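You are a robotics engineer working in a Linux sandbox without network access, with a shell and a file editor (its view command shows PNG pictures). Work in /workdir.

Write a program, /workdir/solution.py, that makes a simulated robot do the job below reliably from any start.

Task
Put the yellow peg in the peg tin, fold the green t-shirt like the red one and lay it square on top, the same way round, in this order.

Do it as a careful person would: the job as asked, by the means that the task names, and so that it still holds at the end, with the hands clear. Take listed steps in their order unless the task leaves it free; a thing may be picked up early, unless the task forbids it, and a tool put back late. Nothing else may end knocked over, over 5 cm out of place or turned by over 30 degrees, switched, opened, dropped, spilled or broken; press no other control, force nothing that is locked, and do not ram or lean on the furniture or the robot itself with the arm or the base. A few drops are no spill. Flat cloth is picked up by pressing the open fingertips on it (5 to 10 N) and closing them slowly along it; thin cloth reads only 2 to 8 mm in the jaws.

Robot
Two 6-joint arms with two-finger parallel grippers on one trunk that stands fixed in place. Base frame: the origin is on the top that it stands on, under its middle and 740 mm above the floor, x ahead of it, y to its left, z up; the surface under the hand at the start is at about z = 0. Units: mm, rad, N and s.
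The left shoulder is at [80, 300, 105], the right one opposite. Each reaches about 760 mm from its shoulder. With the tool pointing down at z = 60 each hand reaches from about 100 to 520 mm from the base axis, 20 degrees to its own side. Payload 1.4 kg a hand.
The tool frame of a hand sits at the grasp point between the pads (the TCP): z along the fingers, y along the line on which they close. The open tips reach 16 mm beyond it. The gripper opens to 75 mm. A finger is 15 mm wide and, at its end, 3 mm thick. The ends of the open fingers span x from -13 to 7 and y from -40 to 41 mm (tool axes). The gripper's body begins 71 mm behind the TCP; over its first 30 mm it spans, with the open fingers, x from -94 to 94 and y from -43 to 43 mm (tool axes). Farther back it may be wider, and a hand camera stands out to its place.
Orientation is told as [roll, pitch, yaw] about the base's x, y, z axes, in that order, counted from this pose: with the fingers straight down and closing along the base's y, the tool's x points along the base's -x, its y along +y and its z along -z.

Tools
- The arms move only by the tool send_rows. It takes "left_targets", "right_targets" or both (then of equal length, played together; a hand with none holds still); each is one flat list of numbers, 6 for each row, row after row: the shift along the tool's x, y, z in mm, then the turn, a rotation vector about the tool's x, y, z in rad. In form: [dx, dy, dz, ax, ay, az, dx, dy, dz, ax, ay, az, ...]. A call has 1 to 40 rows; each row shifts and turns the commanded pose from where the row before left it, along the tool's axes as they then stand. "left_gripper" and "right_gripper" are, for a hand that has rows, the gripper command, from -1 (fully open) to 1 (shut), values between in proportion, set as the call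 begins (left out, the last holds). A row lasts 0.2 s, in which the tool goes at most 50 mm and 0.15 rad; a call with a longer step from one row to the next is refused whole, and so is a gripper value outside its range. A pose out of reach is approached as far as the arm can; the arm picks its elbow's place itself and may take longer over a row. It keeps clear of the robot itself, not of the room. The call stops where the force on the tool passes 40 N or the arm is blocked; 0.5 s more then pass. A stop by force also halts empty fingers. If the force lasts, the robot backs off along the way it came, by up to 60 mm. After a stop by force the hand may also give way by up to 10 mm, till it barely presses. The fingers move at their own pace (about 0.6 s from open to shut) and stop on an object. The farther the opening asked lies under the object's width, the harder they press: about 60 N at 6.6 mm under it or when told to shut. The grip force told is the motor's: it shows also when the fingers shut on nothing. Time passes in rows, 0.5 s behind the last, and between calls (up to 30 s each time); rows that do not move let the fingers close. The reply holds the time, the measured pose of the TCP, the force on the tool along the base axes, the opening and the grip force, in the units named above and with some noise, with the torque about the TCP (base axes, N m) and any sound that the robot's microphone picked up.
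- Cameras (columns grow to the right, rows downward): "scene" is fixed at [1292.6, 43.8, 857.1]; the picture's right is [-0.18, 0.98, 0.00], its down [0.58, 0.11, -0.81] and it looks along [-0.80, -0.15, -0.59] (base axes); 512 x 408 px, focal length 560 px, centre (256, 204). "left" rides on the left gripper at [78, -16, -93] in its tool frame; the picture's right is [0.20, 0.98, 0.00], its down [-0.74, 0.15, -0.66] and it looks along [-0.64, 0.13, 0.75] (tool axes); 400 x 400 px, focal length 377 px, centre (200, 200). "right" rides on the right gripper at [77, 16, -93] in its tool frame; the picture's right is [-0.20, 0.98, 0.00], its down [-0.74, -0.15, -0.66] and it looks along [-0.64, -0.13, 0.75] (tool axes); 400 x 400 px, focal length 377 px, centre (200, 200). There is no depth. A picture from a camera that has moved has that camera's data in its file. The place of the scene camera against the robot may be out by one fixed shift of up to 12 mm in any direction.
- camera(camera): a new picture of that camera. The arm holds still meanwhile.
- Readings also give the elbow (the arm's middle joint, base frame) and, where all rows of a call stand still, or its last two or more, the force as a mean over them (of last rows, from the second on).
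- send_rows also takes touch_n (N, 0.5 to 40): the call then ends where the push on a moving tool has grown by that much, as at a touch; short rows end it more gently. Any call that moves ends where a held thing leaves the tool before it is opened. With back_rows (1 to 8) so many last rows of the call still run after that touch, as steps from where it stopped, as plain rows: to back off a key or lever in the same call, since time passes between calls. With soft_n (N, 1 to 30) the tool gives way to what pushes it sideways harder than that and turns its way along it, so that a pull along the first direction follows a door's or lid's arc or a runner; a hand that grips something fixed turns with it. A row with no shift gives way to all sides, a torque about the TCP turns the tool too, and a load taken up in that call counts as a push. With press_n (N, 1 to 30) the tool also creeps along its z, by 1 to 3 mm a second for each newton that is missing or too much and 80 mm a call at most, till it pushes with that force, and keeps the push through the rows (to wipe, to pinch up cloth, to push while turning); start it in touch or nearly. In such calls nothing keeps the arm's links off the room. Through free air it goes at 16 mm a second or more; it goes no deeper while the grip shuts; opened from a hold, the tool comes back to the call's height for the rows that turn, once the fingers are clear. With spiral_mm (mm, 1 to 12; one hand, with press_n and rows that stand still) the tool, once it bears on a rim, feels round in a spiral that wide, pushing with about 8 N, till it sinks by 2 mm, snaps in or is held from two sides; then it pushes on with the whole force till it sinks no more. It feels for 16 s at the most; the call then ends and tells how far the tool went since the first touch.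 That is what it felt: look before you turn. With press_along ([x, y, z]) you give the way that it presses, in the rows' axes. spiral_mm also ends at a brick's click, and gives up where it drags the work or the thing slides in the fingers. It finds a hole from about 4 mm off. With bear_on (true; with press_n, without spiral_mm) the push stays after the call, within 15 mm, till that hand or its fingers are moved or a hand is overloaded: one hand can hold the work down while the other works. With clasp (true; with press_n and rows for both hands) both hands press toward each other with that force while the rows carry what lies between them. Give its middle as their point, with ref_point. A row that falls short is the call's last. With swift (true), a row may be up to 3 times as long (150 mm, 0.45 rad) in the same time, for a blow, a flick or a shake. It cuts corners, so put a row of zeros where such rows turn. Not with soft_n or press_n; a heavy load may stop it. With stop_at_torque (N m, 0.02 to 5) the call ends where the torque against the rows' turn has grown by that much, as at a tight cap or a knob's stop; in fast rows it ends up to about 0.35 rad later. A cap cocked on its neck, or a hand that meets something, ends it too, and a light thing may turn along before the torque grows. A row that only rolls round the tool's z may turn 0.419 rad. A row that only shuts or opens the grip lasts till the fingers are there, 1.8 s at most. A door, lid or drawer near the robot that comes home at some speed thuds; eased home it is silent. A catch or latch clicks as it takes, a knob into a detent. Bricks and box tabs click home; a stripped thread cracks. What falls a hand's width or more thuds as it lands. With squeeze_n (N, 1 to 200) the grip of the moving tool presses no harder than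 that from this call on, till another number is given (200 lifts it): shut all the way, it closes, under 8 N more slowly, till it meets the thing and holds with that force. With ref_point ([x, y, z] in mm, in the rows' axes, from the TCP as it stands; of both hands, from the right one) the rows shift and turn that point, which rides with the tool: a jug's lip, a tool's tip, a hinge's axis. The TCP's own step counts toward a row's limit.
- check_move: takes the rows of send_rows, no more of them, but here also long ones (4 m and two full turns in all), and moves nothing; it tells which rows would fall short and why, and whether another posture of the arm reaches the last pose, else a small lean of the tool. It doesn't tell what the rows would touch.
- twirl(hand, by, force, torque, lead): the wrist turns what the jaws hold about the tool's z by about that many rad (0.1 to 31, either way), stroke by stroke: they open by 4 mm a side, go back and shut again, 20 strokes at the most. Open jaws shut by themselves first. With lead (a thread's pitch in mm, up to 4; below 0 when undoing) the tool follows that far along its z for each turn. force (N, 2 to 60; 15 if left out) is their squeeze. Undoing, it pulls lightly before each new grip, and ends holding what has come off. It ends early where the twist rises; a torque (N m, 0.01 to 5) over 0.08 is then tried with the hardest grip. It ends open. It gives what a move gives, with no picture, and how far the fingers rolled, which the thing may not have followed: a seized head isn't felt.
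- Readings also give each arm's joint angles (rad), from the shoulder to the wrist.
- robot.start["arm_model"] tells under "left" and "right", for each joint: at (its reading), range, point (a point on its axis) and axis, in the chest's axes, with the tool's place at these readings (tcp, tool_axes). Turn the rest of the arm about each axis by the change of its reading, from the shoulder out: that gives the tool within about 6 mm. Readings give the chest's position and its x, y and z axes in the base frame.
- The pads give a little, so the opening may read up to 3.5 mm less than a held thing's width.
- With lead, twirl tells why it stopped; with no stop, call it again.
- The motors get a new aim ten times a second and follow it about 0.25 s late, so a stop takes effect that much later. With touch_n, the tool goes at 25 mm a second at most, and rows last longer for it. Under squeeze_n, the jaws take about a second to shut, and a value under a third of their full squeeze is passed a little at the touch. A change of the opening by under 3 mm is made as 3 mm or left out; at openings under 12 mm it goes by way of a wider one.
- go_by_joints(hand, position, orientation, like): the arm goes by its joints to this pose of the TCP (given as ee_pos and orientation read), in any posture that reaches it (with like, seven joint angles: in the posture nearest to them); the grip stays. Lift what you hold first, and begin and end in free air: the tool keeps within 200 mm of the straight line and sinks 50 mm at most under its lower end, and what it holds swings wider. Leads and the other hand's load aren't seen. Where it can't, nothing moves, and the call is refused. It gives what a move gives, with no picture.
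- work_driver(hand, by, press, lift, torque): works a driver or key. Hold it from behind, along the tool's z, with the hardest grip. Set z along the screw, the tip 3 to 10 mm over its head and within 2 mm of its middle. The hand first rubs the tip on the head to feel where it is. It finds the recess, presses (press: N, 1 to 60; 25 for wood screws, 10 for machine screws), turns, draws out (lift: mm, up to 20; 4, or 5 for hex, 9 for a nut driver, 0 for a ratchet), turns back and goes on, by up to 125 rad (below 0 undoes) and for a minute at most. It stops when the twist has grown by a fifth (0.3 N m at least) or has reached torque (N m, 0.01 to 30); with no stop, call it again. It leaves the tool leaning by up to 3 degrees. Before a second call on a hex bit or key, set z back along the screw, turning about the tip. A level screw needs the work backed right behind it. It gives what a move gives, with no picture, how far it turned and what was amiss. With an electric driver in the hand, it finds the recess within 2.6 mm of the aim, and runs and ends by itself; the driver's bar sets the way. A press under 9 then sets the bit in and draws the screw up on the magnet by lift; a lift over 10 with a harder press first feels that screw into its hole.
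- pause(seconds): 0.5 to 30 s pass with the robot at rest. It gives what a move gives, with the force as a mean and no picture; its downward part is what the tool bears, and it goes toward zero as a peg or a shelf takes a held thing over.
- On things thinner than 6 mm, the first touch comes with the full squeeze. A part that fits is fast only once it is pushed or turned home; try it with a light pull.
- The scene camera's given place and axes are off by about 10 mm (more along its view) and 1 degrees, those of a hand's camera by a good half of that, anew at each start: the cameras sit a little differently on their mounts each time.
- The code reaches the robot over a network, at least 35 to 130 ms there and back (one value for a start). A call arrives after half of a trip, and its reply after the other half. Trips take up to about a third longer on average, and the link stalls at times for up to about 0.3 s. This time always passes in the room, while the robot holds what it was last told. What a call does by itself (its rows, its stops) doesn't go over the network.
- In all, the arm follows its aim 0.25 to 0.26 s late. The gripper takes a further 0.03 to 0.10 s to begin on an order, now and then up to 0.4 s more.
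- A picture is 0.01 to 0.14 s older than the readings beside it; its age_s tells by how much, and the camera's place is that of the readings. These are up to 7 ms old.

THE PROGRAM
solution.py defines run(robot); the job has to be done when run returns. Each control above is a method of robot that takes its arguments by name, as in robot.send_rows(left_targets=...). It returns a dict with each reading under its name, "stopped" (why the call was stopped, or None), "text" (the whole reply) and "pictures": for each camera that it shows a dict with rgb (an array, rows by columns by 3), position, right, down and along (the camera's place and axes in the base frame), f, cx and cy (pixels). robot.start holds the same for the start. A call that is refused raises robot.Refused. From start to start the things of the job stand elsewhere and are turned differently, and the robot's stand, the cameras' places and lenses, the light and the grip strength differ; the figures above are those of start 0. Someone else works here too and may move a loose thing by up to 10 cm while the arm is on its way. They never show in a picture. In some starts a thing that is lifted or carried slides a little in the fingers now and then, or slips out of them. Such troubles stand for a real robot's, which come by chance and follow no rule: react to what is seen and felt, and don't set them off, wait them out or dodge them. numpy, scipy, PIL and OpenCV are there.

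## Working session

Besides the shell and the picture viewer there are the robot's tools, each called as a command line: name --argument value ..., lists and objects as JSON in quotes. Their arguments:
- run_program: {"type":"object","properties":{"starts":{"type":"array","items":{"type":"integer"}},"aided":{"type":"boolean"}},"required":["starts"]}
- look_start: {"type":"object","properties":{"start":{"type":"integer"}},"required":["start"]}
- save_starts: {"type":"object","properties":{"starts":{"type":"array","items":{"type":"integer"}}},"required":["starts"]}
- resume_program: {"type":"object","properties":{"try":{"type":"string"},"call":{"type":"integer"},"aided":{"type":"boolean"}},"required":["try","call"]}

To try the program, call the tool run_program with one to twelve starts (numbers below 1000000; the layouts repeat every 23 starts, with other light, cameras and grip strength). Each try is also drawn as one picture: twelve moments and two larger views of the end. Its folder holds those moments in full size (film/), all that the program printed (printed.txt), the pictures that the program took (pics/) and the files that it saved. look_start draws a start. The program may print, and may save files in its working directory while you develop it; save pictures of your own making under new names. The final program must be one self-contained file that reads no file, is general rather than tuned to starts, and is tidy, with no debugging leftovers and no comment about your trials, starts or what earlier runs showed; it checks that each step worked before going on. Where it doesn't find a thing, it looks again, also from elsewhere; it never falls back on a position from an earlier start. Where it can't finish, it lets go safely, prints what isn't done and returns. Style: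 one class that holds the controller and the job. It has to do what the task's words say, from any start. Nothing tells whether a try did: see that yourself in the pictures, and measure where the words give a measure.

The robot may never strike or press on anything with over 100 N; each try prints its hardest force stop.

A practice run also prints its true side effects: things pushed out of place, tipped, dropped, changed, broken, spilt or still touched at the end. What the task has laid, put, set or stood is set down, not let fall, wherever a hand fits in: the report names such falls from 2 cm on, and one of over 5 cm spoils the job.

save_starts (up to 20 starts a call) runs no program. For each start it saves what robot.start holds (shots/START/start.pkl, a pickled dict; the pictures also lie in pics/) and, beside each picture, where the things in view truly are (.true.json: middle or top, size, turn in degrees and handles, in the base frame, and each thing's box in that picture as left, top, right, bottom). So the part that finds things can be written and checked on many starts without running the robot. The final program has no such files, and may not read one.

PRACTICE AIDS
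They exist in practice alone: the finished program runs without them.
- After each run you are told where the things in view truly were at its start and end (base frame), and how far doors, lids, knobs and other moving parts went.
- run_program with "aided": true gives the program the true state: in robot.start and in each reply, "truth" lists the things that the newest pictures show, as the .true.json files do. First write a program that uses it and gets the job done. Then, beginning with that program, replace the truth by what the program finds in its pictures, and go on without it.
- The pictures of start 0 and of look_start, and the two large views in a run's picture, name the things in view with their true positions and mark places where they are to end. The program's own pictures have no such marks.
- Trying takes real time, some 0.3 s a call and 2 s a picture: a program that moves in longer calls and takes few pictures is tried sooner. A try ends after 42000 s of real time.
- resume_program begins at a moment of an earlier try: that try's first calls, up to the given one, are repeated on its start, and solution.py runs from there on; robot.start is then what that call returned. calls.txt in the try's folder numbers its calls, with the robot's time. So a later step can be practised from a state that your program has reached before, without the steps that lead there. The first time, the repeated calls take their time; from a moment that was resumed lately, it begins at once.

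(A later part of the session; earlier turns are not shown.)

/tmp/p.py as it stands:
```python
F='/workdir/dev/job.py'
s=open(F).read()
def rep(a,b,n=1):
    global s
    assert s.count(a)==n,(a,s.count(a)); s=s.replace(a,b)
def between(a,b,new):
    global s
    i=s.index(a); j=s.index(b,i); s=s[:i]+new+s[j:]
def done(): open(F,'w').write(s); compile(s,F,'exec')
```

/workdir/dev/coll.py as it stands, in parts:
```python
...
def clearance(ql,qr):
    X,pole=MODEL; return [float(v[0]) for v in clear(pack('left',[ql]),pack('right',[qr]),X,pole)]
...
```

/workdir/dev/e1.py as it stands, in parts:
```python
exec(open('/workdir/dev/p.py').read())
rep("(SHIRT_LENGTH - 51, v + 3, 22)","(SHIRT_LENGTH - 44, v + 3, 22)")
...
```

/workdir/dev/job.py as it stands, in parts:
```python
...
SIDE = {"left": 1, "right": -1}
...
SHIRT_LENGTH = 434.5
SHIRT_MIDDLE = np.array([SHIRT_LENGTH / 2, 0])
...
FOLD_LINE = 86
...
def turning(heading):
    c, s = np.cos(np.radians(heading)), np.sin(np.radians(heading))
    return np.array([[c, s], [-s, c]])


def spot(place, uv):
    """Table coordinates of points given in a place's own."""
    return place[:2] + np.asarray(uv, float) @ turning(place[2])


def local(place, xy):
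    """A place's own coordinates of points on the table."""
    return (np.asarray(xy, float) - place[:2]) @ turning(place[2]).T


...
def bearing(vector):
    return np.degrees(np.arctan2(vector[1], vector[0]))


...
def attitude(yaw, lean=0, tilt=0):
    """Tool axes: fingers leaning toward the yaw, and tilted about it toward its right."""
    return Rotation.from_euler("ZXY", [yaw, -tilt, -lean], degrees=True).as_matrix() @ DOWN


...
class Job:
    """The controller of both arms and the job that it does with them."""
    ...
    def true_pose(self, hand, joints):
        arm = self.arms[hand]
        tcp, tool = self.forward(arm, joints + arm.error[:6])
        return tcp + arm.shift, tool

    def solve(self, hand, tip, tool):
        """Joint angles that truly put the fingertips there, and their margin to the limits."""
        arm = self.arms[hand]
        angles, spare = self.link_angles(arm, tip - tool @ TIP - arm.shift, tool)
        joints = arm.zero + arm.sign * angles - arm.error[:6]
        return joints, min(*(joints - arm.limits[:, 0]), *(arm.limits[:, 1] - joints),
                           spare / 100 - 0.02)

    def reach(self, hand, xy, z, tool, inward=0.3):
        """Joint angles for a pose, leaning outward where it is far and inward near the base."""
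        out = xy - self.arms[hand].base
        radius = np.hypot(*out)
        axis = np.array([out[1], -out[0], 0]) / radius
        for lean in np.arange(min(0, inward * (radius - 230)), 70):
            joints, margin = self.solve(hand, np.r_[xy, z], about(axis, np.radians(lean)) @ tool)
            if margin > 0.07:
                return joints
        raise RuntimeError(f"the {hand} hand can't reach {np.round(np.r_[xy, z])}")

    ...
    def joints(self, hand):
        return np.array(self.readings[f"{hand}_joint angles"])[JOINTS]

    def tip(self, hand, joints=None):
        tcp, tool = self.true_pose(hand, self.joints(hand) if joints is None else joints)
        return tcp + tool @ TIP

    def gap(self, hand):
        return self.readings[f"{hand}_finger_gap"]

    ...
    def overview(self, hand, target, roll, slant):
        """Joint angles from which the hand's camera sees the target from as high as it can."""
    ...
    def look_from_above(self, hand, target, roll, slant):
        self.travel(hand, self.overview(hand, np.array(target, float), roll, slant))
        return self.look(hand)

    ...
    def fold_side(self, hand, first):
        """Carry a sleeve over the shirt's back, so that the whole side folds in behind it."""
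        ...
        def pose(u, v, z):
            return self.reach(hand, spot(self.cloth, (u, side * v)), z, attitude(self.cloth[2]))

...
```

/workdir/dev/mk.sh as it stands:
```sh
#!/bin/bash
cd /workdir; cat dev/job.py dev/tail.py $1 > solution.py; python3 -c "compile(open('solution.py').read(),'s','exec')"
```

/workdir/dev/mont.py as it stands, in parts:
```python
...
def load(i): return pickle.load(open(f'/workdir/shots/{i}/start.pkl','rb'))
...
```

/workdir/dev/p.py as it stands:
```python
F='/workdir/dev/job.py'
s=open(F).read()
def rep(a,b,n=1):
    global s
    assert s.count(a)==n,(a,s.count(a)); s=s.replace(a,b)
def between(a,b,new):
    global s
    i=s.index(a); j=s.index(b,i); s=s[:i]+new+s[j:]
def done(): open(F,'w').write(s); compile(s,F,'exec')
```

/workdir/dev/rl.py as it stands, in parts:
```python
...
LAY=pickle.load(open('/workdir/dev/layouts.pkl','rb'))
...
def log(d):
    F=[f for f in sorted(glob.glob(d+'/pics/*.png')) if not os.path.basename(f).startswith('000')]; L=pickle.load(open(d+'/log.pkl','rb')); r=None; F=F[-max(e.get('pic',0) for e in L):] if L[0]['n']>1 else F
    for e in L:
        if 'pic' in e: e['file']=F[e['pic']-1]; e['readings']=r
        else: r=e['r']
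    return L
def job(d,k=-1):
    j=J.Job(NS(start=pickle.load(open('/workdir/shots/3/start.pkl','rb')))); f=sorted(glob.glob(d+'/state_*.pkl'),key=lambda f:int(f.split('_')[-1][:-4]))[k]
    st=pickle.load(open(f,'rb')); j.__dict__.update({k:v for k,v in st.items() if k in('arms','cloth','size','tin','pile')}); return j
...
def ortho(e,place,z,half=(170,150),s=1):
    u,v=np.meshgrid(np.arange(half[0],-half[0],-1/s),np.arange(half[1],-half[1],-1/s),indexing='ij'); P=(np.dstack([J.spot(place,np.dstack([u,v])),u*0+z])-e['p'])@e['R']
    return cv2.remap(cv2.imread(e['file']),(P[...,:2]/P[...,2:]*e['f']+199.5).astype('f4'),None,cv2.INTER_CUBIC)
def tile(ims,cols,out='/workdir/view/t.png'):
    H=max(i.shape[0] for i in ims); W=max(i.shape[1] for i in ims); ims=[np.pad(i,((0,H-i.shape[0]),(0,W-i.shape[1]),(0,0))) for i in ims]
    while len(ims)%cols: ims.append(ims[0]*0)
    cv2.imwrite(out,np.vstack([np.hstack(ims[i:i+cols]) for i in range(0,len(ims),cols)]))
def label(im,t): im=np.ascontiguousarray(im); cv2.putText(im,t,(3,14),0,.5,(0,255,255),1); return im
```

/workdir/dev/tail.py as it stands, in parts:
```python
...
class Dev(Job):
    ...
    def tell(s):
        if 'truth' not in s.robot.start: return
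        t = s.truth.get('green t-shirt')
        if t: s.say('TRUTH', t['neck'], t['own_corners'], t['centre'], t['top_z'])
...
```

View /workdir/view/t.png

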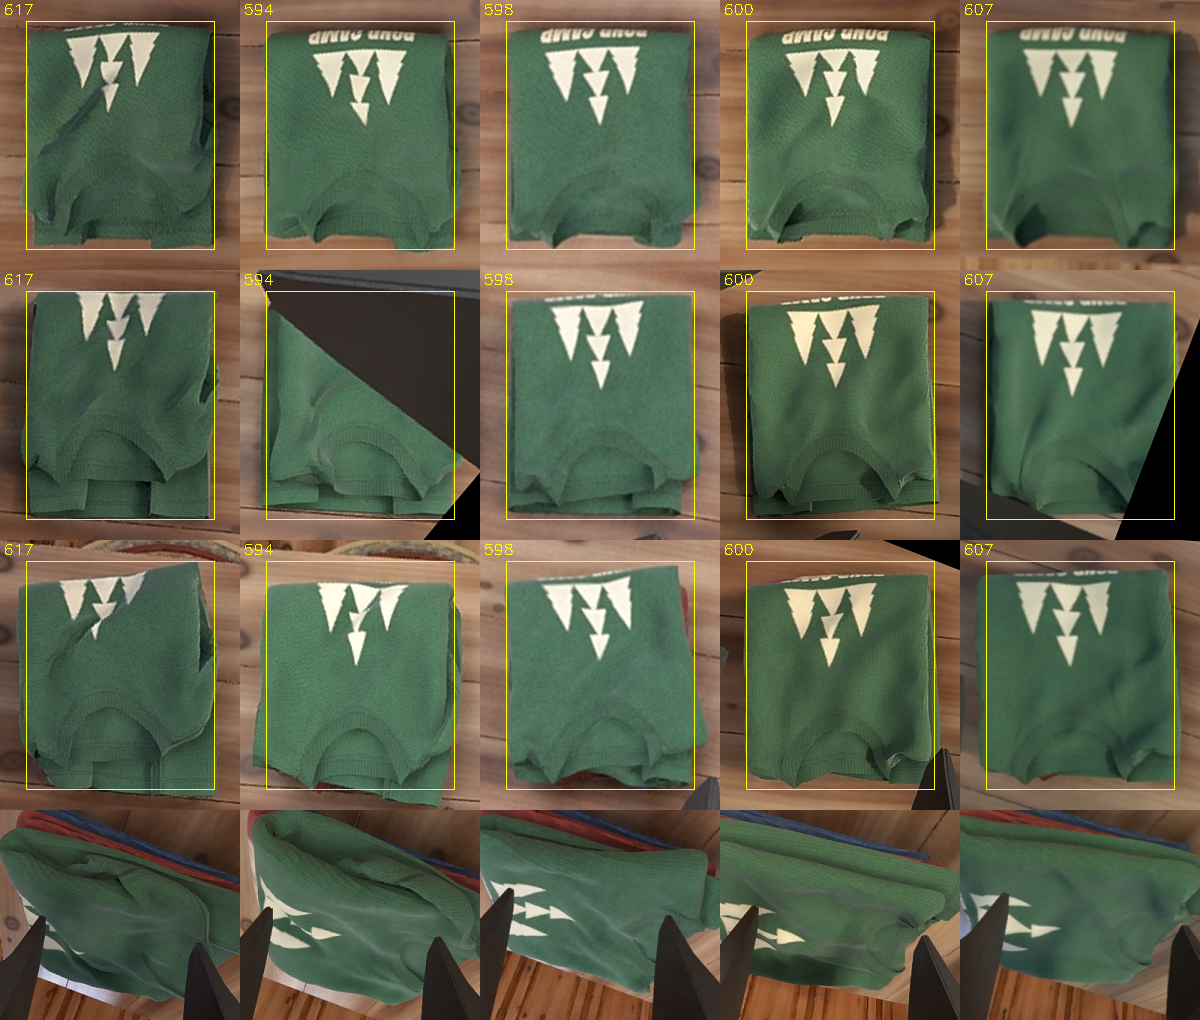

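```bash
cd /workdir/dev; cat > strips.py <<'E'
from rl import *
ims=[]
for d in sys.argv[1:]:
    L=log(d); E=[e for e in L if 'p' in e and e['stage']=='folding the sides in']; st={s['stage']:s for s in (pickle.load(open(f,'rb')) for f in glob.glob(d+'/state_*.pkl'))}
    if 'folding the shirt across' not in st: continue
    pl=st['folding the shirt across']['cloth']; ims.append(label(ortho(E[-1],pl,8,(245,115)),d[-3:]))
    G=[t for e in L if e['stage']=='folding the sides in' for t in (e['r'].get('truth') or []) if t['name']=='green t-shirt']
    S=[e for e in L if e['stage']=='folding the sides in' and e['name']=='send_rows' and 1 in (e['k'].get('left_gripper'),e['k'].get('right_gripper'))]
    gaps=[(h[0],e['r'][h+'_finger_gap']) for e in S for h in J.HANDS if e['k'].get(h+'_gripper')==1]
    if G:
        t=G[-1]; nk=np.r_[t['neck'][:2],pl[2]]; C=np.array(t['own_corners']); print(d[8:11],d[-3:],int(d[-3:])%23,gaps,'top',t['top_z'],np.c_[J.local(nk,C[:,:2]),C[:,2]].round().astype(int).tolist())
    else: print(d[8:11],d[-3:],gaps)
tile(ims,6)
E
python3 strips.py ../runs/048_* ../runs/027_*; python3 strips.py ../runs/049_*
```

```text
048 577 2 [('r', 3.6), ('l', 2.6)] top 25.0 [[425, 32, 8], [421, -50, 7], [85, 26, 19], [80, -52, 22]]
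048 579 4 [('r', 3.5), ('l', 2.5)] top 27.0 [[427, 28, 8], [424, -44, 8], [83, 24, 21], [85, -61, 24]]
048 583 8 [('l', 3.0), ('r', 3.6)] top 25.0 [[421, 34, 8], [419, -51, 7], [80, 64, 25], [87, -61, 14]]
048 584 9 [('r', 3.2), ('l', 2.6)] top 29.0 [[419, 28, 7], [424, -43, 8], [88, 31, 19], [79, -76, 26]]
048 585 10 [('r', 3.4), ('l', 3.8)] top 26.0 [[423, 32, 7], [423, -49, 7], [94, 36, 19], [78, -61, 22]]
048 588 13 [('r', 3.7), ('l', 3.0)] top 24.0 [[424, 51, 8], [425, -38, 8], [91, 62, 18], [84, -44, 24]]
048 589 14 [('r', 2.1), ('l', 3.1)] top 28.0 [[422, 22, 7], [419, -60, 6], [88, 44, 15], [78, -64, 24]]
048 590 15 [('r', 3.1), ('l', 3.8)] top 29.0 [[424, 48, 7], [419, -46, 7], [89, -29, 11], [79, -48, 22]]
048 591 16 [('r', 2.7), ('l', 3.8)] top 24.0 [[423, 41, 8], [420, -50, 7], [92, 31, 19], [87, -61, 24]]
048 593 18 [('r', 3.6), ('l', 4.1)] top 29.0 [[424, 39, 8], [418, -33, 7], [90, -10, 13], [72, -35, 22]]
048 594 19 [('r', 2.7), ('l', 2.0)] top 49.0 [[432, 15, 7], [414, -71, 7], [75, 33, 16], [129, -17, 33]]
048 597 22 [('r', 2.9), ('l', 2.1)] top 34.0 [[426, 48, 8], [421, -52, 7], [86, 52, 13], [86, -28, 34]]
027 483 0 [('r', 3.4), ('l', 2.5)] top 23.0 [[424, 51, 7], [417, -51, 6], [86, 56, 17], [88, -53, 23]]
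027 484 1 [('r', 3.4), ('l', 2.8)] top 24.0 [[424, 37, 8], [418, -44, 7], [85, 55, 14], [77, -46, 23]]
027 488 5 [('r', 3.2), ('l', 3.6)] top 24.0 [[425, 36, 8], [417, -55, 7], [91, 33, 19], [79, -48, 20]]
027 489 6 [('r', 2.4), ('l', 2.8)] top 29.0 [[424, 36, 7], [418, -53, 7], [106, -28, 14], [83, -72, 27]]
027 491 8 [('l', 2.7), ('r', 3.0)] top 45.0 [[420, 38, 7], [422, -37, 7], [93, 46, 45], [85, -31, 19]]
027 493 10 [('r', 3.6), ('l', 3.0)] top 27.0 [[421, 49, 7], [426, -42, 8], [92, 67, 15], [77, -55, 24]]
027 494 11 [('r', 3.5), ('l', 2.8)] top 28.0 [[424, 48, 8], [424, -28, 8], [79, 65, 14], [86, -57, 26]]
027 498 15 [('r', 3.0), ('l', 2.0)] top 31.0 [[428, 61, 8], [426, -40, 7], [97, -11, 10], [81, -36, 23]]
027 500 17 [('r', 3.6), ('l', 2.9)] top 28.0 [[429, 37, 8], [427, -33, 8], [91, 58, 15], [89, -65, 28]]
027 501 18 [('r', 3.1), ('l', 2.9)] top 26.0 [[423, 30, 8], [422, -46, 7], [89, 42, 15], [78, -58, 22]]
027 502 19 [('r', 2.9), ('l', 2.0)] top 50.0 [[431, 37, 8], [420, -60, 7], [84, 41, 21], [133, 1, 39]]
027 504 21 [('r', 3.0), ('l', 2.2)] top 24.0 [[420, 67, 7], [425, -40, 8], [91, 76, 14], [82, -44, 23]]
049 598 0 [('r', 2.5), ('l', 3.2)] top 24.0 [[423, 47, 7], [417, -57, 6], [83, 47, 18], [79, -39, 22]]
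049 600 2 [('r', 3.6), ('l', 3.6)] top 28.0 [[424, 50, 8], [426, -35, 7], [93, -6, 12], [76, -37, 22]]
049 602 4 [('r', 3.4), ('l', 3.4)] top 25.0 [[426, 34, 8], [420, -49, 7], [86, 69, 14], [85, -60, 25]]
049 606 8 [('l', 2.1), ('r', 3.4)] top 25.0 [[421, 36, 7], [419, -55, 7], [84, 49, 22], [86, -41, 21]]
049 607 9 [('r', 3.2), ('l', 2.2)] top 26.0 [[424, 59, 8], [421, -40, 7], [88, 67, 14], [79, -26, 22]]
049 608 10 [('r', 2.3), ('l', 2.9)] top 24.0 [[424, 32, 8], [418, -54, 6], [84, 44, 17], [79, -48, 21]]
049 611 13 [('r', 3.2), ('l', 2.6)] top 28.0 [[422, 35, 7], [423, -50, 7], [83, 20, 16], [81, -76, 26]]
049 612 14 [('r', 2.2), ('l', 3.4)] top 34.0 [[420, 19, 7], [419, -49, 7], [75, 27, 17], [87, -18, 32]]
049 613 15 [('r', 2.4), ('l', 2.1)] top 31.0 [[425, 69, 8], [422, -43, 6], [96, -18, 9], [83, -44, 23]]
049 614 16 [('r', 2.6), ('l', 2.9)] top 24.0 [[423, 59, 8], [429, -45, 8], [94, 73, 13], [83, -48, 24]]
049 616 18 [('r', 3.2), ('l', 2.7)] top 28.0 [[419, 32, 7], [420, -53, 7], [83, 32, 18], [74, -65, 24]]
049 617 19 [('r', 2.6), ('l', 2.0)] top 55.0 [[428, 17, 12], [416, -55, 6], [81, 56, 15], [136, 9, 36]]
```

View /workdir/view/t.png

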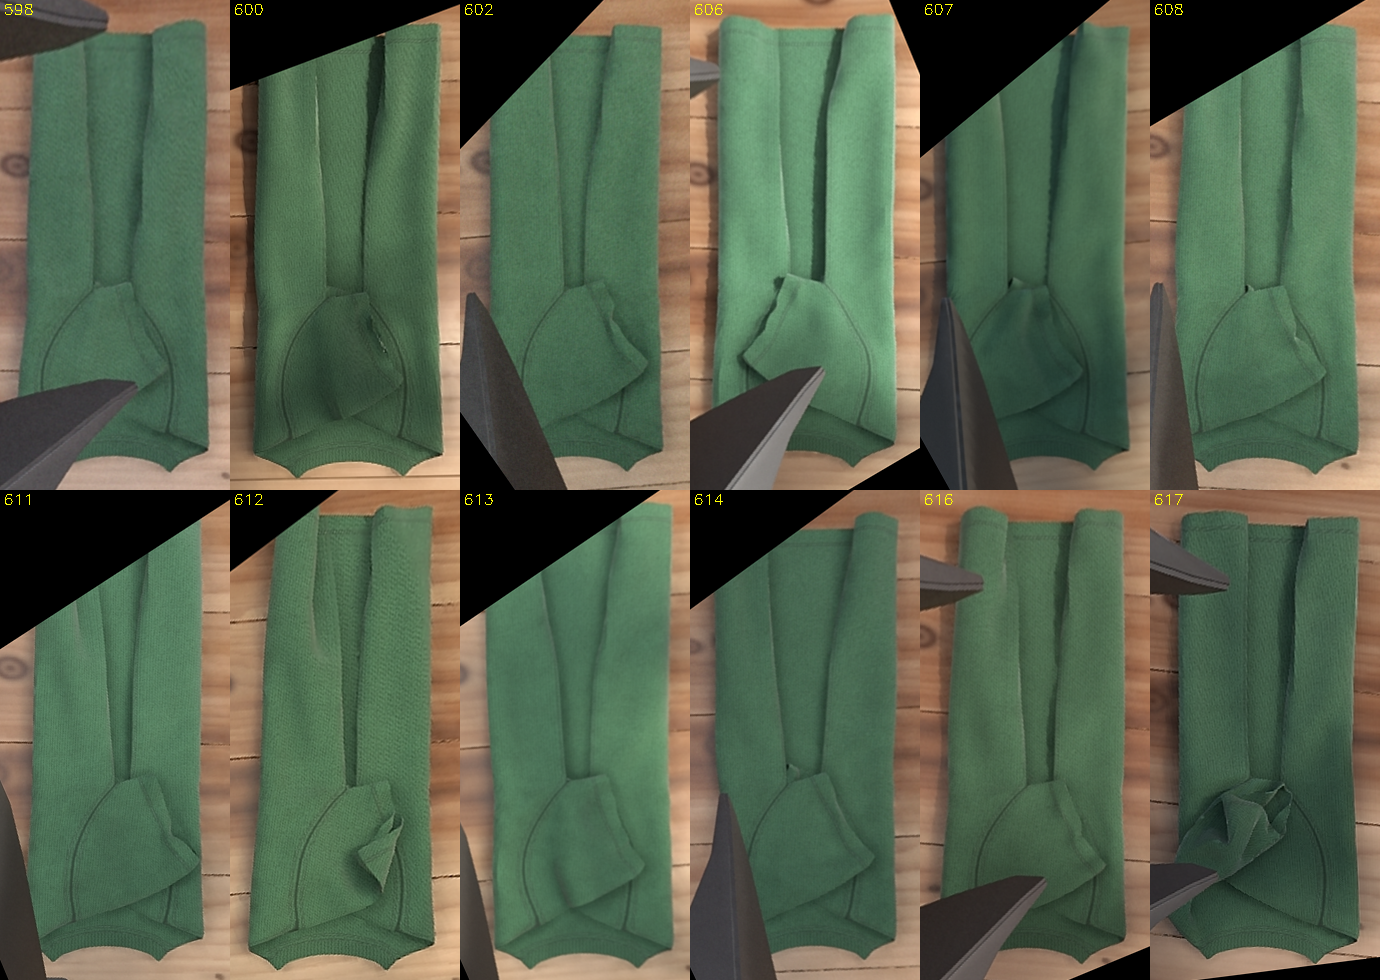

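```bash
cd /workdir/dev; cat xi.sh; ls ../runs/049_start617; sed -n 50,66p ../runs/049_start617/calls.txt | cut -c1-150; cat coll.py | head -40; cat > tilts.py <<'E'
from rl import *
for d in sys.argv[1:]:
    L=pickle.load(open(d+'/log.pkl','rb')); j=job(d)
    S=[e for e in L if e['stage']=='folding the sides in' and e['name']=='send_rows']
    G=[t for e in L if e['stage']=='folding the sides in' for t in (e['r'].get('truth') or []) if t['name']=='green t-shirt']
    if not G: continue
    g=LAY[int(d[-3:])%23]['green t-shirt']; hd=J.bearing(np.array(g['own_corners'])[:2,:2].mean(0)-g['neck'][:2]); t=G[-1]; nk=np.r_[t['neck'][:2],hd]; C=np.array(t['own_corners']); out=[]
    for i,e in enumerate(S):
        for h in J.HANDS:
            if e['k'].get(h+'_gripper')==1:
                j.readings=S[i-1]['r']; R=j.true_pose(h,j.joints(h))[1]; z=J.turning(hd)@R[:2,2]; t0=j.tip(h); F=S[i-1]['r'][h+'_contact_force'][2]; j.readings=e['r']; dv=J.turning(hd)@(j.tip(h)-t0)[:2]
                c=C[2 if h=='right' else 3]; uv=J.local(nk,c[:2])
                out.append('%s r%3.0f lean %3.0f out %3.0f z %2.0f dv %2.0f gap %.1f -> %3.0f %3.0f %2.0f'%(h[0],np.hypot(*(t0[:2]-j.arms[h].base)),np.degrees(z[0]),np.degrees(z[1])*J.SIDE[h],t0[2],dv[1]*J.SIDE[h],j.gap(h),uv[0],-uv[1]*J.SIDE[h],c[2]))
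    print(d[-3:],'%2d'%(int(d[-3:])%23),' | '.join(out))
E
python3 tilts.py ../runs/027_* ../runs/048_* ../runs/049_* | sort -k2,2n
```

```text
#!/bin/bash
cd /workdir; { echo "BATCH='042'"; cat dev/exp_iron_base.py; cat; } > dev/exp_iron.py; dev/mk.sh dev/exp_iron.py
calls.txt
end.pkl
film
film.png
log.pkl
out.txt
pics
printed.txt
solution.py
state_0.pkl
state_106.pkl
state_117.pkl
state_123.pkl
state_22.pkl
state_43.pkl
state_71.pkl
state_95.pkl
50 124.0 s send_rows
51 126.0 s send_rows
52 127.9 s send_rows
53 129.4 s send_rows
54 133.7 s send_rows
55 140.5 s send_rows
56 140.6 s camera
57 144.9 s send_rows
58 145.0 s camera
59 146.0 s send_rows
60 148.0 s send_rows
61 149.6 s send_rows
62 151.6 s send_rows
63 153.4 s send_rows
64 154.8 s send_rows
65 159.1 s send_rows
66 165.7 s send_rows
"""sphere model of the arms, fitted to check_move answers"""
import sys; sys.path.insert(0,'/workdir/dev')
from kin import *
import glob,re,os
st=pickle.load(open('/workdir/shots/3/start.pkl','rb')); K={h:Kin(st,h) for h in('left','right')}
def frames(h,q):
    k=K[h]; R=np.eye(3);t=np.zeros(3);out=[]
    for i in range(6):
        r=rotm(k.ax[i],q[i]-k.at[i]); t=t+R@(k.pt[i]-r@k.pt[i]); R=R@r
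        out.append((R@k.pt[i]+t,R))
    out.append((R@k.tcp+t,R@k.R)); return out
kl=K['left']; P=kl.pt
S=[(0,[10,0,-20+50],45),(0,[15,0,50],40)]+[(1,(P[2]-P[1])*w,33) for w in(.2,.4,.6,.8,1)]+[(2,(P[3]-P[2])*w+[0,0,25],33) for w in(.25,.5,.75)]+[(3,[0,0,0],38),(3,[45,0,-60],35),(3,[60,0,-75],30),(5,[0,0,30],33),(5,[0,0,-10],35)]+[(6,p,r) for p,r in(([-70,0,-90],28),([-35,0,-88],35),([0,20,-85],25),([0,-20,-85],25),([40,0,-90],22),([80,0,-95],22),([0,0,-45],28),([0,0,-5],20))]
link=np.array([s[0] for s in S]); X0=np.array([list(s[1])+[s[2]] for s in S],float)
def world(F,X,h):
    c=X[:,:3]*([1,1,1] if h=='left' else [1,-1,1])
    return F[0][:,link]+np.einsum('nsij,sj->nsi',F[1][:,link],c)
def pack(h,Q):
    F=[frames(h,q) for q in Q]; return np.array([[f[0] for f in a] for a in F]),np.array([[f[1] for f in a] for a in F])
A,B=np.where(link>=3)[0],np.where(link<=1)[0]
def clear(FL,FR,X,pole):
    W=[world(FL,X,'left'),world(FR,X,'right')]; r=X[:,3]; M=np.where(link>=2)[0]
    o=(np.linalg.norm(W[0][:,M,None]-W[1][:,None,M],axis=-1)-r[M,None]-r[M]).reshape(len(W[0]),-1).min(1)
    b=[np.minimum((np.linalg.norm(w[:,A,None]-w[:,None,B],axis=-1)-r[A,None]-r[B]).reshape(len(w),-1).min(1),(np.linalg.norm(w[:,A,:2],axis=-1)-r[A]-pole).min(1)) for w in W]
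    return o,b[0],b[1]
def clearance(ql,qr):
    X,pole=MODEL; return [float(v[0]) for v in clear(pack('left',[ql]),pack('right',[qr]),X,pole)]
if __name__=='__main__':
    from scipy.optimize import least_squares
    D=sum((pickle.load(open(f,'rb')) for f in glob.glob('/workdir/runs/*/coll.pkl')),[])
    FL,FR=(pack(h,[d[0][h] for d in D]) for h in K)
    T=[dict((a,c) for a,c in re.findall(r'(left|right) hand would fall short: row [\d, ]+ \(row \d+: ([^;)]*)',d[1])) for d in D]
    yo=np.array([-1 if any('other' in v for v in t.values()) and not any('body' in v for v in t.values()) else 0 if t else 1 for t in T])
    yb=[np.array([1 if h not in t else -1 if 'body' in t[h] else 0 for t in T]) for h in K]
    def res(x):
        o,l,r=clear(FL,FR,x[:-1].reshape(-1,4),x[-1]); y=np.r_[yo,yb[0],yb[1]]; m=np.r_[o,l,r]*y
        return np.r_[np.sqrt(np.logaddexp(0,-m/3))*(y!=0),(x-x0)/40]
    x0=np.r_[X0.ravel(),45]; x=least_squares(res,x0,max_nfev=25,diff_step=None,x_scale=10).x
    o,l,r=clear(FL,FR,x[:-1].reshape(-1,4),x[-1])
    for n,v,y in(('other',o,yo),('left',l,yb[0]),('right',r,yb[1])): print(n,(y<0).sum(),'wrong',(v*y<0).sum(),np.sort(v[v*y<0]).round())
483  0 r r329 lean   1 out   0 z -0 dv -4 gap 3.4 ->  86  56 17 | l r295 lean   1 out  -0 z -1 dv -3 gap 2.5 ->  88  52 23
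598  0 r r325 lean   1 out   0 z -0 dv -3 gap 2.5 ->  82  48 18 | l r293 lean   0 out  -0 z  2 dv -4 gap 3.2 ->  80  38 22
484  1 r r250 lean   0 out  -0 z  1 dv -7 gap 3.4 ->  85  56 14 | l r216 lean  -4 out  -0 z  3 dv -5 gap 2.8 ->  77  46 23
577  2 r r239 lean   1 out   0 z  2 dv -1 gap 3.6 ->  86  24 19 | l r221 lean  -3 out   1 z  2 dv -2 gap 2.6 ->  79  54 22
600  2 r r237 lean   0 out  -0 z  4 dv  1 gap 3.6 ->  93  -8 12 | l r222 lean  -3 out   0 z -0 dv -4 gap 3.6 ->  75  39 22
579  4 r r344 lean   1 out  -1 z  3 dv -1 gap 3.5 ->  84  23 21 | l r259 lean   1 out  -0 z  3 dv -4 gap 2.5 ->  84  62 24
602  4 r r351 lean   1 out  -0 z  1 dv  0 gap 3.4 ->  88  67 14 | l r259 lean   1 out  -0 z  3 dv  2 gap 3.4 ->  83  62 25
488  5 r r323 lean   1 out  -0 z  1 dv -4 gap 3.2 ->  91  35 19 | l r247 lean   1 out  -1 z  2 dv -5 gap 3.6 ->  79  47 20
489  6 r r359 lean   1 out   0 z  1 dv -2 gap 2.4 -> 107 -27 14 | l r341 lean   0 out  -0 z  2 dv  1 gap 2.8 ->  84  71 27
491  8 l r269 lean   0 out   0 z  2 dv -4 gap 2.7 ->  84  34 19 | r r368 lean   1 out  -0 z  3 dv -0 gap 3.0 ->  94  43 45
583  8 l r269 lean   1 out   0 z  4 dv -4 gap 3.0 ->  88  59 14 | r r363 lean   1 out  -0 z  2 dv -1 gap 3.6 ->  79  65 25
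606  8 l r269 lean   0 out   0 z  2 dv -4 gap 2.1 ->  87  40 21 | r r365 lean   1 out  -0 z -1 dv -1 gap 3.4 ->  84  50 22
584  9 r r288 lean   0 out   0 z  3 dv -2 gap 3.2 ->  89  30 19 | l r213 lean  -5 out  -1 z -2 dv -4 gap 2.6 ->  79  76 26
607  9 r r295 lean   0 out  -0 z  3 dv -9 gap 3.2 ->  92  61 14 | l r225 lean  -2 out  -0 z -1 dv -4 gap 2.2 ->  77  31 22
493 10 r r325 lean   1 out  -0 z  1 dv  0 gap 3.6 ->  94  64 15 | l r225 lean  -2 out  -1 z  0 dv -4 gap 3.0 ->  76  57 24
585 10 r r330 lean   1 out  -0 z  2 dv -6 gap 3.4 ->  94  37 19 | l r227 lean  -1 out  -1 z  2 dv -6 gap 3.8 ->  78  60 22
608 10 r r328 lean   1 out  -0 z  2 dv -3 gap 2.3 ->  83  46 17 | l r227 lean  -1 out  -1 z  2 dv -4 gap 2.9 ->  80  46 21
494 11 r r258 lean   1 out   0 z  3 dv  1 gap 3.5 ->  80  64 14 | l r220 lean  -3 out   1 z  1 dv -2 gap 2.8 ->  86  58 26
588 13 r r328 lean   1 out  -0 z  3 dv -0 gap 3.7 ->  93  59 18 | l r212 lean  -5 out  -2 z -0 dv -5 gap 3.0 ->  83  47 24
611 13 r r331 lean   1 out  -0 z  3 dv -7 gap 3.2 ->  83  18 16 | l r221 lean  -3 out  -1 z  0 dv -5 gap 2.6 ->  79  78 26
589 14 r r322 lean   0 out  -0 z  1 dv -3 gap 2.1 ->  87  45 15 | l r326 lean   1 out  -0 z  4 dv -4 gap 3.1 ->  80  62 24
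612 14 r r322 lean   1 out   0 z  3 dv -7 gap 2.2 ->  75  27 17 | l r324 lean   1 out  -0 z -1 dv  0 gap 3.4 ->  87  19 32
498 15 r r301 lean   1 out  -0 z -0 dv -1 gap 3.0 ->  96 -15 10 | l r223 lean  -2 out  -0 z  1 dv -6 gap 2.0 ->  80  40 23
590 15 r r301 lean   1 out  -0 z  1 dv -1 gap 3.1 ->  90 -28 11 | l r220 lean  -3 out  -1 z -0 dv -7 gap 3.8 ->  80  47 22
613 15 r r303 lean   1 out  -0 z  1 dv -0 gap 2.4 ->  95 -20  9 | l r218 lean  -4 out  -1 z -0 dv -4 gap 2.1 ->  82  46 23
591 16 r r319 lean   1 out  -0 z  2 dv -5 gap 2.7 ->  93  28 19 | l r230 lean   0 out  -0 z  1 dv  3 gap 3.8 ->  85  64 24
614 16 r r321 lean   1 out  -0 z  2 dv -1 gap 2.6 ->  98  68 13 | l r227 lean  -1 out  -1 z  3 dv -5 gap 2.9 ->  80  52 24
500 17 r r346 lean   1 out  -0 z  2 dv -1 gap 3.6 ->  92  57 15 | l r250 lean   1 out   0 z  2 dv -5 gap 2.9 ->  89  66 28
501 18 r r334 lean   1 out  -0 z  2 dv -5 gap 3.1 ->  89  43 15 | l r219 lean  -3 out  -1 z  2 dv -3 gap 2.9 ->  79  57 22
593 18 r r331 lean   1 out   0 z  2 dv -1 gap 3.6 ->  91  -8 13 | l r216 lean  -5 out  -1 z  1 dv -5 gap 4.1 ->  73  34 22
616 18 r r333 lean   1 out  -0 z  2 dv -5 gap 3.2 ->  83  32 18 | l r218 lean  -3 out  -1 z  2 dv -5 gap 2.7 ->  74  65 24
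502 19 r r254 lean   0 out  -0 z -0 dv -6 gap 2.9 ->  84  42 21 | l r184 lean -13 out   4 z  2 dv -2 gap 2.0 -> 133  -2 39
594 19 r r248 lean   0 out  -0 z  3 dv -6 gap 2.7 ->  73  36 16 | l r181 lean -14 out   4 z  4 dv -4 gap 2.0 -> 129  12 33
617 19 r r250 lean   0 out  -0 z  0 dv -2 gap 2.6 ->  80  58 15 | l r182 lean -14 out   4 z  5 dv -1 gap 2.0 -> 135 -12 36
504 21 r r317 lean   1 out  -0 z  3 dv -1 gap 3.0 ->  97  69 14 | l r239 lean   1 out   0 z  1 dv -3 gap 2.2 ->  78  50 23
597 22 r r320 lean   1 out   0 z  2 dv -8 gap 2.9 ->  86  52 13 | l r244 lean   1 out   1 z  1 dv -5 gap 2.1 ->  87  28 34
```

```bash
cd /workdir/dev; cat > clr.py <<'E'
from rl import *
import coll
j=job('../runs/049_start617',2); j.cloth=np.array([120.7,22.6,5.9])
qr=j.overview('right',np.array([410.,-420]),-1,25)
for r in (150,165,180,200):
  xy=j.arms['left'].base+r*np.array([np.cos(-.27),np.sin(-.27)])
  for lean in (0,-5,-10,-15):
    o=[]
    for z in (-8,14,50,122):
        q,m=j.solve('left',np.r_[xy,z],J.attitude(5.9,lean)); o.append((round(m,2),round(coll.clearance(q,qr)[1])))
    print(r,lean,o)
E
python3 clr.py; sed -n 1,30p exp_iron_base.py
```

```text
150 0 [(np.float64(0.59), 16), (np.float64(0.55), 20), (np.float64(0.38), 34), (np.float64(0.09), 60)]
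150 -5 [(np.float64(0.6), 25), (np.float64(0.5), 30), (np.float64(0.34), 40), (np.float64(0.04), 60)]
150 -10 [(np.float64(0.55), 33), (np.float64(0.45), 35), (np.float64(0.29), 47), (np.float64(-0.0), 58)]
150 -15 [(np.float64(0.49), 38), (np.float64(0.4), 42), (np.float64(0.24), 55), (np.float64(-0.05), 57)]
165 0 [(np.float64(0.64), 29), (np.float64(0.56), 33), (np.float64(0.4), 43), (np.float64(0.11), 74)]
165 -5 [(np.float64(0.6), 39), (np.float64(0.5), 40), (np.float64(0.35), 50), (np.float64(0.05), 72)]
165 -10 [(np.float64(0.54), 44), (np.float64(0.45), 46), (np.float64(0.29), 57), (np.float64(0.0), 71)]
165 -15 [(np.float64(0.48), 50), (np.float64(0.39), 53), (np.float64(0.24), 66), (np.float64(-0.05), 69)]
180 0 [(np.float64(0.67), 43), (np.float64(0.57), 46), (np.float64(0.41), 52), (np.float64(0.12), 86)]
180 -5 [(np.float64(0.6), 50), (np.float64(0.51), 51), (np.float64(0.35), 60), (np.float64(0.06), 84)]
180 -10 [(np.float64(0.54), 55), (np.float64(0.44), 57), (np.float64(0.29), 68), (np.float64(0.0), 83)]
180 -15 [(np.float64(0.47), 61), (np.float64(0.38), 65), (np.float64(0.23), 77), (np.float64(-0.05), 81)]
200 0 [(np.float64(0.67), 61), (np.float64(0.57), 60), (np.float64(0.42), 66), (np.float64(0.13), 97)]
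200 -5 [(np.float64(0.6), 65), (np.float64(0.5), 65), (np.float64(0.35), 74), (np.float64(0.06), 95)]
200 -10 [(np.float64(0.52), 70), (np.float64(0.43), 72), (np.float64(0.29), 83), (np.float64(0.0), 94)]
200 -15 [(np.float64(0.45), 77), (np.float64(0.36), 80), (np.float64(0.22), 92), (np.float64(-0.06), 91)]
START = re.search(r'start(\d+)', os.getcwd()).group(1)
RESUME = sorted(__import__('glob').glob('/workdir/runs/%s_start%s/state_*.pkl' % (BATCH, START)), key=lambda f: int(f.split('_')[-1][:-4]))[-2]
TRUE = pickle.load(open('/workdir/dev/layouts.pkl', 'rb'))[int(START) % 23]['folded red t-shirt']
def report0(s, tag, view=True):
    if view: s.stage = 'checking the pile'; s.look_from_above('left', s.pile[:2], 1, 40); s.log[-1]['tag'] = tag
    s.robot.camera(camera='scene'); t = s.truth.get('green t-shirt'); r = s.truth.get('folded red t-shirt'); P = np.r_[TRUE['centre'][:2], TRUE['yaw'] - 90]
    if t:
        C = local(P, np.array(t['corners'])[:, :2]); C = C[np.argsort(np.arctan2(C[:, 1], C[:, 0]))]
        s.say('REP', tag, C.round().astype(int).tolist(), 'hem', local(P, np.array(t['own_corners'])[:2, :2]).round().astype(int).tolist(), 'neck', local(P, t['neck'][:2]).round(), 'top', t['top_z'], 'open', t['lies_open'], 'red', r and local(P, r['centre'][:2]).round(), r and r['yaw'] - TRUE['yaw'])
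def stroke(s, pts, gap, yaw=0):
    h = 'left'; P = lambda u, v, z: s.reach(h, spot(s.pile, (u, v)), z, attitude(s.pile[2] + yaw), 0)
    s.travel(h, P(*pts[0][:2], 115), gap)
    s.move({h: [P(*pts[0][:2], 80), P(*pts[0])]}, step=15)
    for p in pts[1:]: s.move({h: [P(*p)]}, step=20)
    s.move({h: [P(*pts[-1][:2], 90), P(*pts[-1][:2], 125)]})
def check(s):
    EXP(s)
    try: Job.check_pile(s)
    finally: pickle.dump(dict(cloth=s.cloth, size=s.size, pile=s.pile), open('end.pkl', 'wb'))
Dev.check_pile = check
Job.withdraw = lambda s: None
def pull(s, p, d, z=49, gap=40):
    h = 'left'; a = spot(s.pile, p); b = spot(s.pile, np.add(p, d)); yaw = bearing(a - s.arms[h].base); P = lambda xy, z: s.reach(h, xy, z, attitude(yaw), 0)
    s.travel(h, P(a, 115), gap)
    s.move({h: [P(a, 80), P(a, z)]}, step=15); t0 = s.tip(h)[:2]; goal = t0 + b - a
    s.move({h: [P(b, z)] * 2}, step=12)
    for k in range(2):
        lag = goal - s.tip(h)[:2]
        if np.hypot(*lag) < 3: break
        b = b + lag; s.move({h: [P(b, z)] * 2}, step=12)
```

```bash
cd /workdir/dev; cat > e2.py <<'E'
exec(open('/workdir/dev/p.py').read())
rep('''def reach(self, hand, xy, z, tool, inward=0.3):
        """Joint angles for a pose, leaning outward where it is far and inward near the base."""''','''def reach(self, hand, xy, z, tool, near=230):
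        """Joint angles for a pose, leaning outward where it is far and inward near the base."""''')
rep("min(0, inward * (radius - 230))","min(0, 0.3 * (radius - near))")
rep("spot(self.cloth, (u, side * v)), z, attitude(self.cloth[2]))","spot(self.cloth, (u, side * v)), z, attitude(self.cloth[2]), 165)")
done()
E
python3 e2.py; cat > exp_sl.py <<'E'
RESUME='/workdir/runs/049_start617/state_43.pkl'
def only(s):
    s.fold_side('left', False); s.cloth = np.r_[spot(s.cloth, SHIRT_MIDDLE), s.cloth[2]]; s.size = np.array([SHIRT_LENGTH, 2 * FOLD_LINE]); s.look_from_above('left', s.cloth[:2], 1, 40); s.tell()
    raise RuntimeError('end')
Dev.fold_sides = only
SCENE=('pinch','fold_side')
Job.withdraw = lambda s: None
E
./mk.sh dev/exp_sl.py; grep -n "SCENE" tail.py | cut -c1-80
```

```text
32:        if who in SCENE and s.stage[:3] in 'fol,lay' and paths and min(s.tip(
86:SCENE = ()
```

resume_program --try "049_start617" --call 54 --aided true

```text
start 617: the program ran to its end; ended at 171 s after 17 calls; force stops 0; side effects: none; picture: runs/050_start617/film.png
truly, at the start (base frame, mm): yellow peg middle [509.0, -238.0, 8.0], turned 66.0 degrees; camp tin top [352.0, -314.0, 4.0], turned 55.0 degrees; green t-shirt middle [321.0, 61.0, 2.0], its own corners (two of the hem, then the upper outer ends) [[538.0, 246.0, 2.0], [565.0, -85.0, 2.0], [227.0, -199.0, 3.0], [186.0, 304.0, 3.0]], the middle of its top edge [119.0, 45.0, 2.0], 100% lying open; peg tin middle [352.0, -314.0, 18.0], turned 55.0 degrees; dolly peg middle [336.0, -326.0, 12.0], turned -35.0 degrees; dolly peg middle [335.0, -348.0, 12.0], turned 145.0 degrees; folded red t-shirt middle [486.0, 396.0, 31.0], turned 94.0 degrees; folded blue t-shirt middle [484.0, 403.0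, 10.0], turned 91.0 degrees; battery charger middle [440.0, -680.0, 150.0], turned -90.0 degrees; lamp battery middle [270.0, -700.0, 141.0], turned 97.0 degrees; battery charger power button middle [482.0, -728.0, 183.0], slid to -0.0 (shut 0.0, open 3.0)
truly, at the end (base frame, mm): yellow peg middle [371.0, -301.0, 12.0], turned -37.0 degrees; camp tin top [352.0, -314.0, 4.0], turned 55.0 degrees; green t-shirt middle [312.0, 58.0, 7.0], its own corners (two of the hem, then the upper outer ends) [[537.0, 115.0, 8.0], [537.0, 30.0, 6.0], [199.0, 85.0, 18.0], [199.0, -1.0, 21.0]], the middle of its top edge [118.0, 39.0, 2.0], 51% lying open; lamp battery middle [270.0, -620.0, 141.0], turned 94.0 degrees; dolly peg middle [335.0, -348.0, 12.0], turned 145.0 degrees; dolly peg middle [336.0, -326.0, 12.0], turned -35.0 degrees; peg tin middle [352.0, -314.0, 18.0], turned 55.0 degrees; lamp battery middle [270.0, -700.0, 141.0], turned 97.0 degrees; kitchen scale middle [120.0, -680.0, 129.0], turned 180.0 degrees; battery charger middle [440.0, -680.0, 150.0], turned -90.0 degrees; battery charger power button middle [482.0, -728.0, 183.0], slid to -0.0 (shut 0.0, open 3.0)
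truly, parts that move: battery charger power button slides from 0 (shut) to 3 (open) mm: -0 at the start, -0 to -0 on the way, -0 at the end
```

```bash
cd /workdir/dev; cat > land3.py <<'E'
from rl import *
R=[]
for d in sys.argv[1:]:
    if not os.path.exists(d+'/end.pkl') or '498' in d: continue
    st={s['stage']:s for s in (pickle.load(open(f,'rb')) for f in glob.glob(d+'/state_*.pkl'))}; b=st['laying the shirt on the pile']; p=b['pile']; j=job(d); A=pickle.load(open(d+'/log.pkl','rb')); L=[e for e in A if e['stage']=='laying the shirt on the pile' and e['name']=='send_rows']
    r=LAY[int(d[-3:])%23]['folded red t-shirt']; P=np.r_[r['centre'][:2],r['yaw']-90]
    G=lambda E:[t for e in E for t in (e['r'].get('truth') or []) if t['name']=='green t-shirt']
    t0=G([e for e in A if e['stage'].startswith('lining')])[-1]; t1=G([e for e in A if e['stage'][:2] in('sq','ch') and e['name']=='camera'])[0]
    def cs(t): C=J.local(P,np.array(t['corners'])[:,:2]); m=C.mean(0); return C[np.argsort(np.arctan2(*(C-m).T[::-1]))]
    C0,C1=cs(t0),cs(t1); k=[i for i,e in enumerate(L) if e['k'].get('left_gripper')==1][-1]; j.readings=L[k-1]['r']; touch=J.local(P,j.tip('left')[:2]); j.readings=L[k]['r']; tip=J.local(P,j.tip('left')[:2]); gap=j.gap('left')
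    j.readings=L[k+1]['r']; end=J.local(P,j.tip('left')[:2]); ez=j.tip('left')[2]; tool=j.true_pose('left',j.joints('left'))[1]; lean,tilt=np.degrees(np.arcsin(J.turning(p[2])@tool[:2,2])); w=b['size'][1]; tw=C0[2:,1].mean()-C0[:2,1].mean()
    e0=J.local(P,p[:2]); depth=C0[2:,1].mean()-touch[1]
    row=[lean,tilt,w,tw,depth,gap,end[1],end[1]-e0[1],C1[:2,1].mean(),C1[2:,1].mean(),J.local(P,t1['centre'][:2])[1],J.local(P,t1['centre'][:2])[0],end[0],C0.mean(0)[0],end[0]-e0[0]]; R.append(row)
    print(d[8:11],d[-3:],'%2d'%(int(d[-3:])%23),'lean %2.0f tilt %3.0f w %.0f/%.0f depth %2.0f gap %.1f end %2.0f (%2.0f) | trail %4.0f lead %3.0f cv %3.0f cu %3.0f endu %3.0f start %4.0f (%3.0f)'%tuple(row))
R=np.array(R)
for n,y in(('cv-end',R[:,10]-R[:,7]),('mid-end',R[:,8:10].mean(1)-R[:,7])):
  for nm,X in(('lean,tilt,w',np.c_[np.ones(len(R)),R[:,0]-17,R[:,1],R[:,2]-180]),('+depth,gap',np.c_[np.ones(len(R)),R[:,0]-17,R[:,1],R[:,2]-180,R[:,4],R[:,5]-6])):
    c=np.linalg.lstsq(X,y,rcond=None)[0]; print(n,nm,c.round(2),'sd',y.std().round(1),(y-X@c).std().round(1))
X=np.c_[np.ones(len(R)),R[:,0]-17,R[:,13]]; y=R[:,11]-R[:,14]; c=np.linalg.lstsq(X,y,rcond=None)[0]; print('cu-endu',c.round(2),y.std().round(1),(y-X@c).std().round(1))
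E
python3 land3.py ../runs/027_* ../runs/048_* ../runs/049_*
```

```text
027 483  0 lean 20 tilt  -9 w 177/176 depth 10 gap 4.7 end 58 (55) | trail  -83 lead  93 cv   4 cu   4 endu  -2 start  -11 ( -1)
027 484  1 lean 10 tilt  -9 w 178/175 depth  9 gap 5.0 end 59 (55) | trail  -82 lead  92 cv   5 cu   4 endu  -4 start   -5 ( -1)
027 488  5 lean 14 tilt  -9 w 183/177 depth  5 gap 5.6 end 63 (57) | trail  -83 lead  98 cv   4 cu   5 endu  -1 start   -3 ( -2)
027 491  8 lean 35 tilt  -8 w 176/166 depth 10 gap 4.8 end 58 (50) | trail  -85 lead  82 cv  -5 cu   3 endu   1 start   -3 (  0)
027 493 10 lean 28 tilt  -8 w 177/170 depth  4 gap 4.5 end 61 (54) | trail  -87 lead  82 cv  -3 cu  -4 endu   3 start  -28 (  3)
027 494 11 lean  8 tilt  -9 w 180/178 depth  3 gap 5.2 end 62 (55) | trail  -89 lead  86 cv  -3 cu  -5 endu  -6 start    4 (  1)
027 500 17 lean  8 tilt  -8 w 179/176 depth  8 gap 6.5 end 57 (56) | trail  -73 lead 102 cv  11 cu  10 endu   4 start   -3 (  3)
027 501 18 lean 28 tilt   1 w 180/179 depth 10 gap 5.0 end 58 (53) | trail  -91 lead  91 cv  -3 cu  -3 endu  -5 start   -3 ( -2)
027 502 19 lean 21 tilt  -9 w 187/176 depth  5 gap 7.5 end 63 (57) | trail  -98 lead  87 cv  -8 cu   6 endu   8 start   -7 (  3)
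027 504 21 lean 14 tilt  -9 w 186/180 depth  3 gap 4.8 end 63 (60) | trail  -92 lead  82 cv  -3 cu  -7 endu -12 start   -5 ( -3)
048 577  2 lean  4 tilt  -9 w 180/176 depth  7 gap 5.6 end 55 (53) | trail  -85 lead  92 cv   5 cu   8 endu  -7 start  -12 ( -7)
048 579  4 lean 27 tilt  -9 w 187/180 depth  7 gap 4.6 end 74 (69) | trail  -70 lead 102 cv  11 cu  -6 endu  -1 start -125 ( -2)
048 583  8 lean 34 tilt  -7 w 183/169 depth  5 gap 3.9 end 79 (69) | trail  -56 lead 109 cv  20 cu  -5 endu  -8 start    0 ( -9)
048 584  9 lean  8 tilt  -9 w 173/155 depth  6 gap 7.8 end 46 (51) | trail  -72 lead  86 cv   6 cu   3 endu  -6 start   -6 ( -4)
048 585 10 lean 29 tilt  -8 w 185/180 depth  8 gap 4.6 end 75 (68) | trail  -77 lead 102 cv   7 cu  -8 endu  -9 start  -36 ( -8)
048 588 13 lean 16 tilt  -8 w 185/183 depth 10 gap 6.3 end 66 (61) | trail  -78 lead 105 cv  14 cu   4 endu -16 start    4 (-11)
048 589 14 lean 12 tilt  -9 w 178/164 depth  7 gap 5.6 end 62 (58) | trail  -67 lead  97 cv  14 cu  -2 endu -11 start  -10 (-10)
048 590 15 lean  6 tilt  -8 w 180/178 depth -2 gap 5.2 end 67 (55) | trail  -97 lead  80 cv  -5 cu  11 endu  -5 start    8 ( -8)
048 591 16 lean 22 tilt  -9 w 181/172 depth  9 gap 5.4 end 65 (62) | trail  -68 lead 103 cv  16 cu  -3 endu  -6 start  -96 ( -9)
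048 593 18 lean 34 tilt   2 w 181/177 depth  9 gap 5.3 end 73 (68) | trail  -82 lead  98 cv   5 cu   1 endu -13 start    4 ( -7)
048 594 19 lean 19 tilt  -9 w 190/183 depth  6 gap 4.8 end 73 (69) | trail  -88 lead  99 cv  -2 cu   3 endu -10 start  -12 ( -8)
048 597 22 lean 18 tilt  -9 w 184/178 depth  8 gap 4.2 end 72 (66) | trail  -87 lead  93 cv  -0 cu   2 endu  -6 start   -8 (-10)
049 598  0 lean 21 tilt  -9 w 183/176 depth 10 gap 5.0 end 66 (59) | trail  -76 lead  99 cv   8 cu  -1 endu  -7 start  -11 ( -4)
049 600  2 lean  5 tilt -10 w 185/181 depth  6 gap 7.6 end 54 (54) | trail  -94 lead  86 cv  -3 cu   3 endu -10 start    1 ( -8)
049 602  4 lean 30 tilt  -9 w 178/171 depth 12 gap 5.7 end 59 (56) | trail  -67 lead 102 cv  16 cu  17 endu  21 start -122 ( 12)
049 606  8 lean 36 tilt  -7 w 187/181 depth  7 gap 4.2 end 75 (67) | trail  -64 lead 110 cv  21 cu  -0 endu   0 start    4 (  3)
049 607  9 lean  8 tilt  -9 w 191/181 depth  6 gap 5.8 end 65 (64) | trail  -86 lead 102 cv   5 cu   7 endu -11 start   -3 ( -7)
049 608 10 lean 29 tilt  -8 w 184/176 depth  8 gap 5.0 end 67 (62) | trail  -80 lead  94 cv   5 cu   0 endu   0 start  -35 (  3)
049 611 13 lean 12 tilt  -9 w 171/168 depth  7 gap 5.0 end 53 (47) | trail  -92 lead  82 cv  -8 cu  -4 endu -13 start   -0 (-10)
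049 612 14 lean 14 tilt -10 w 179/167 depth  7 gap 4.3 end 57 (51) | trail  -69 lead 100 cv  13 cu   1 endu   2 start   -6 ( -2)
049 613 15 lean  6 tilt  -8 w 183/177 depth -2 gap 4.2 end 65 (53) | trail -100 lead  81 cv -12 cu   1 endu -13 start    7 (-13)
049 614 16 lean 22 tilt  -9 w 188/187 depth 12 gap 5.4 end 65 (60) | trail  -88 lead  95 cv   7 cu  10 endu   6 start  -92 (  3)
049 616 18 lean 30 tilt   1 w 180/178 depth 10 gap 4.6 end 59 (54) | trail  -87 lead  88 cv  -4 cu   5 endu  -4 start    1 ( -0)
049 617 19 lean 20 tilt  -9 w 183/177 depth  6 gap 7.7 end 65 (59) | trail  -82 lead  94 cv   3 cu  11 endu  -2 start   -8 ( -5)
cv-end lean,tilt,w [-59.99   0.14  -0.89  -0.85] sd 7.8 6.6
cv-end +depth,gap [-6.739e+01 -2.000e-02 -9.400e-01 -7.500e-01  1.080e+00  2.900e-01] sd 7.8 5.9
mid-end lean,tilt,w [-57.96   0.24  -0.84  -0.78] sd 7.5 6.4
mid-end +depth,gap [-65.     0.09  -0.88  -0.69   1.01   0.  ] sd 7.5 5.8
cu-endu [ 6.45 -0.32  0.01] 6.5 5.6
```

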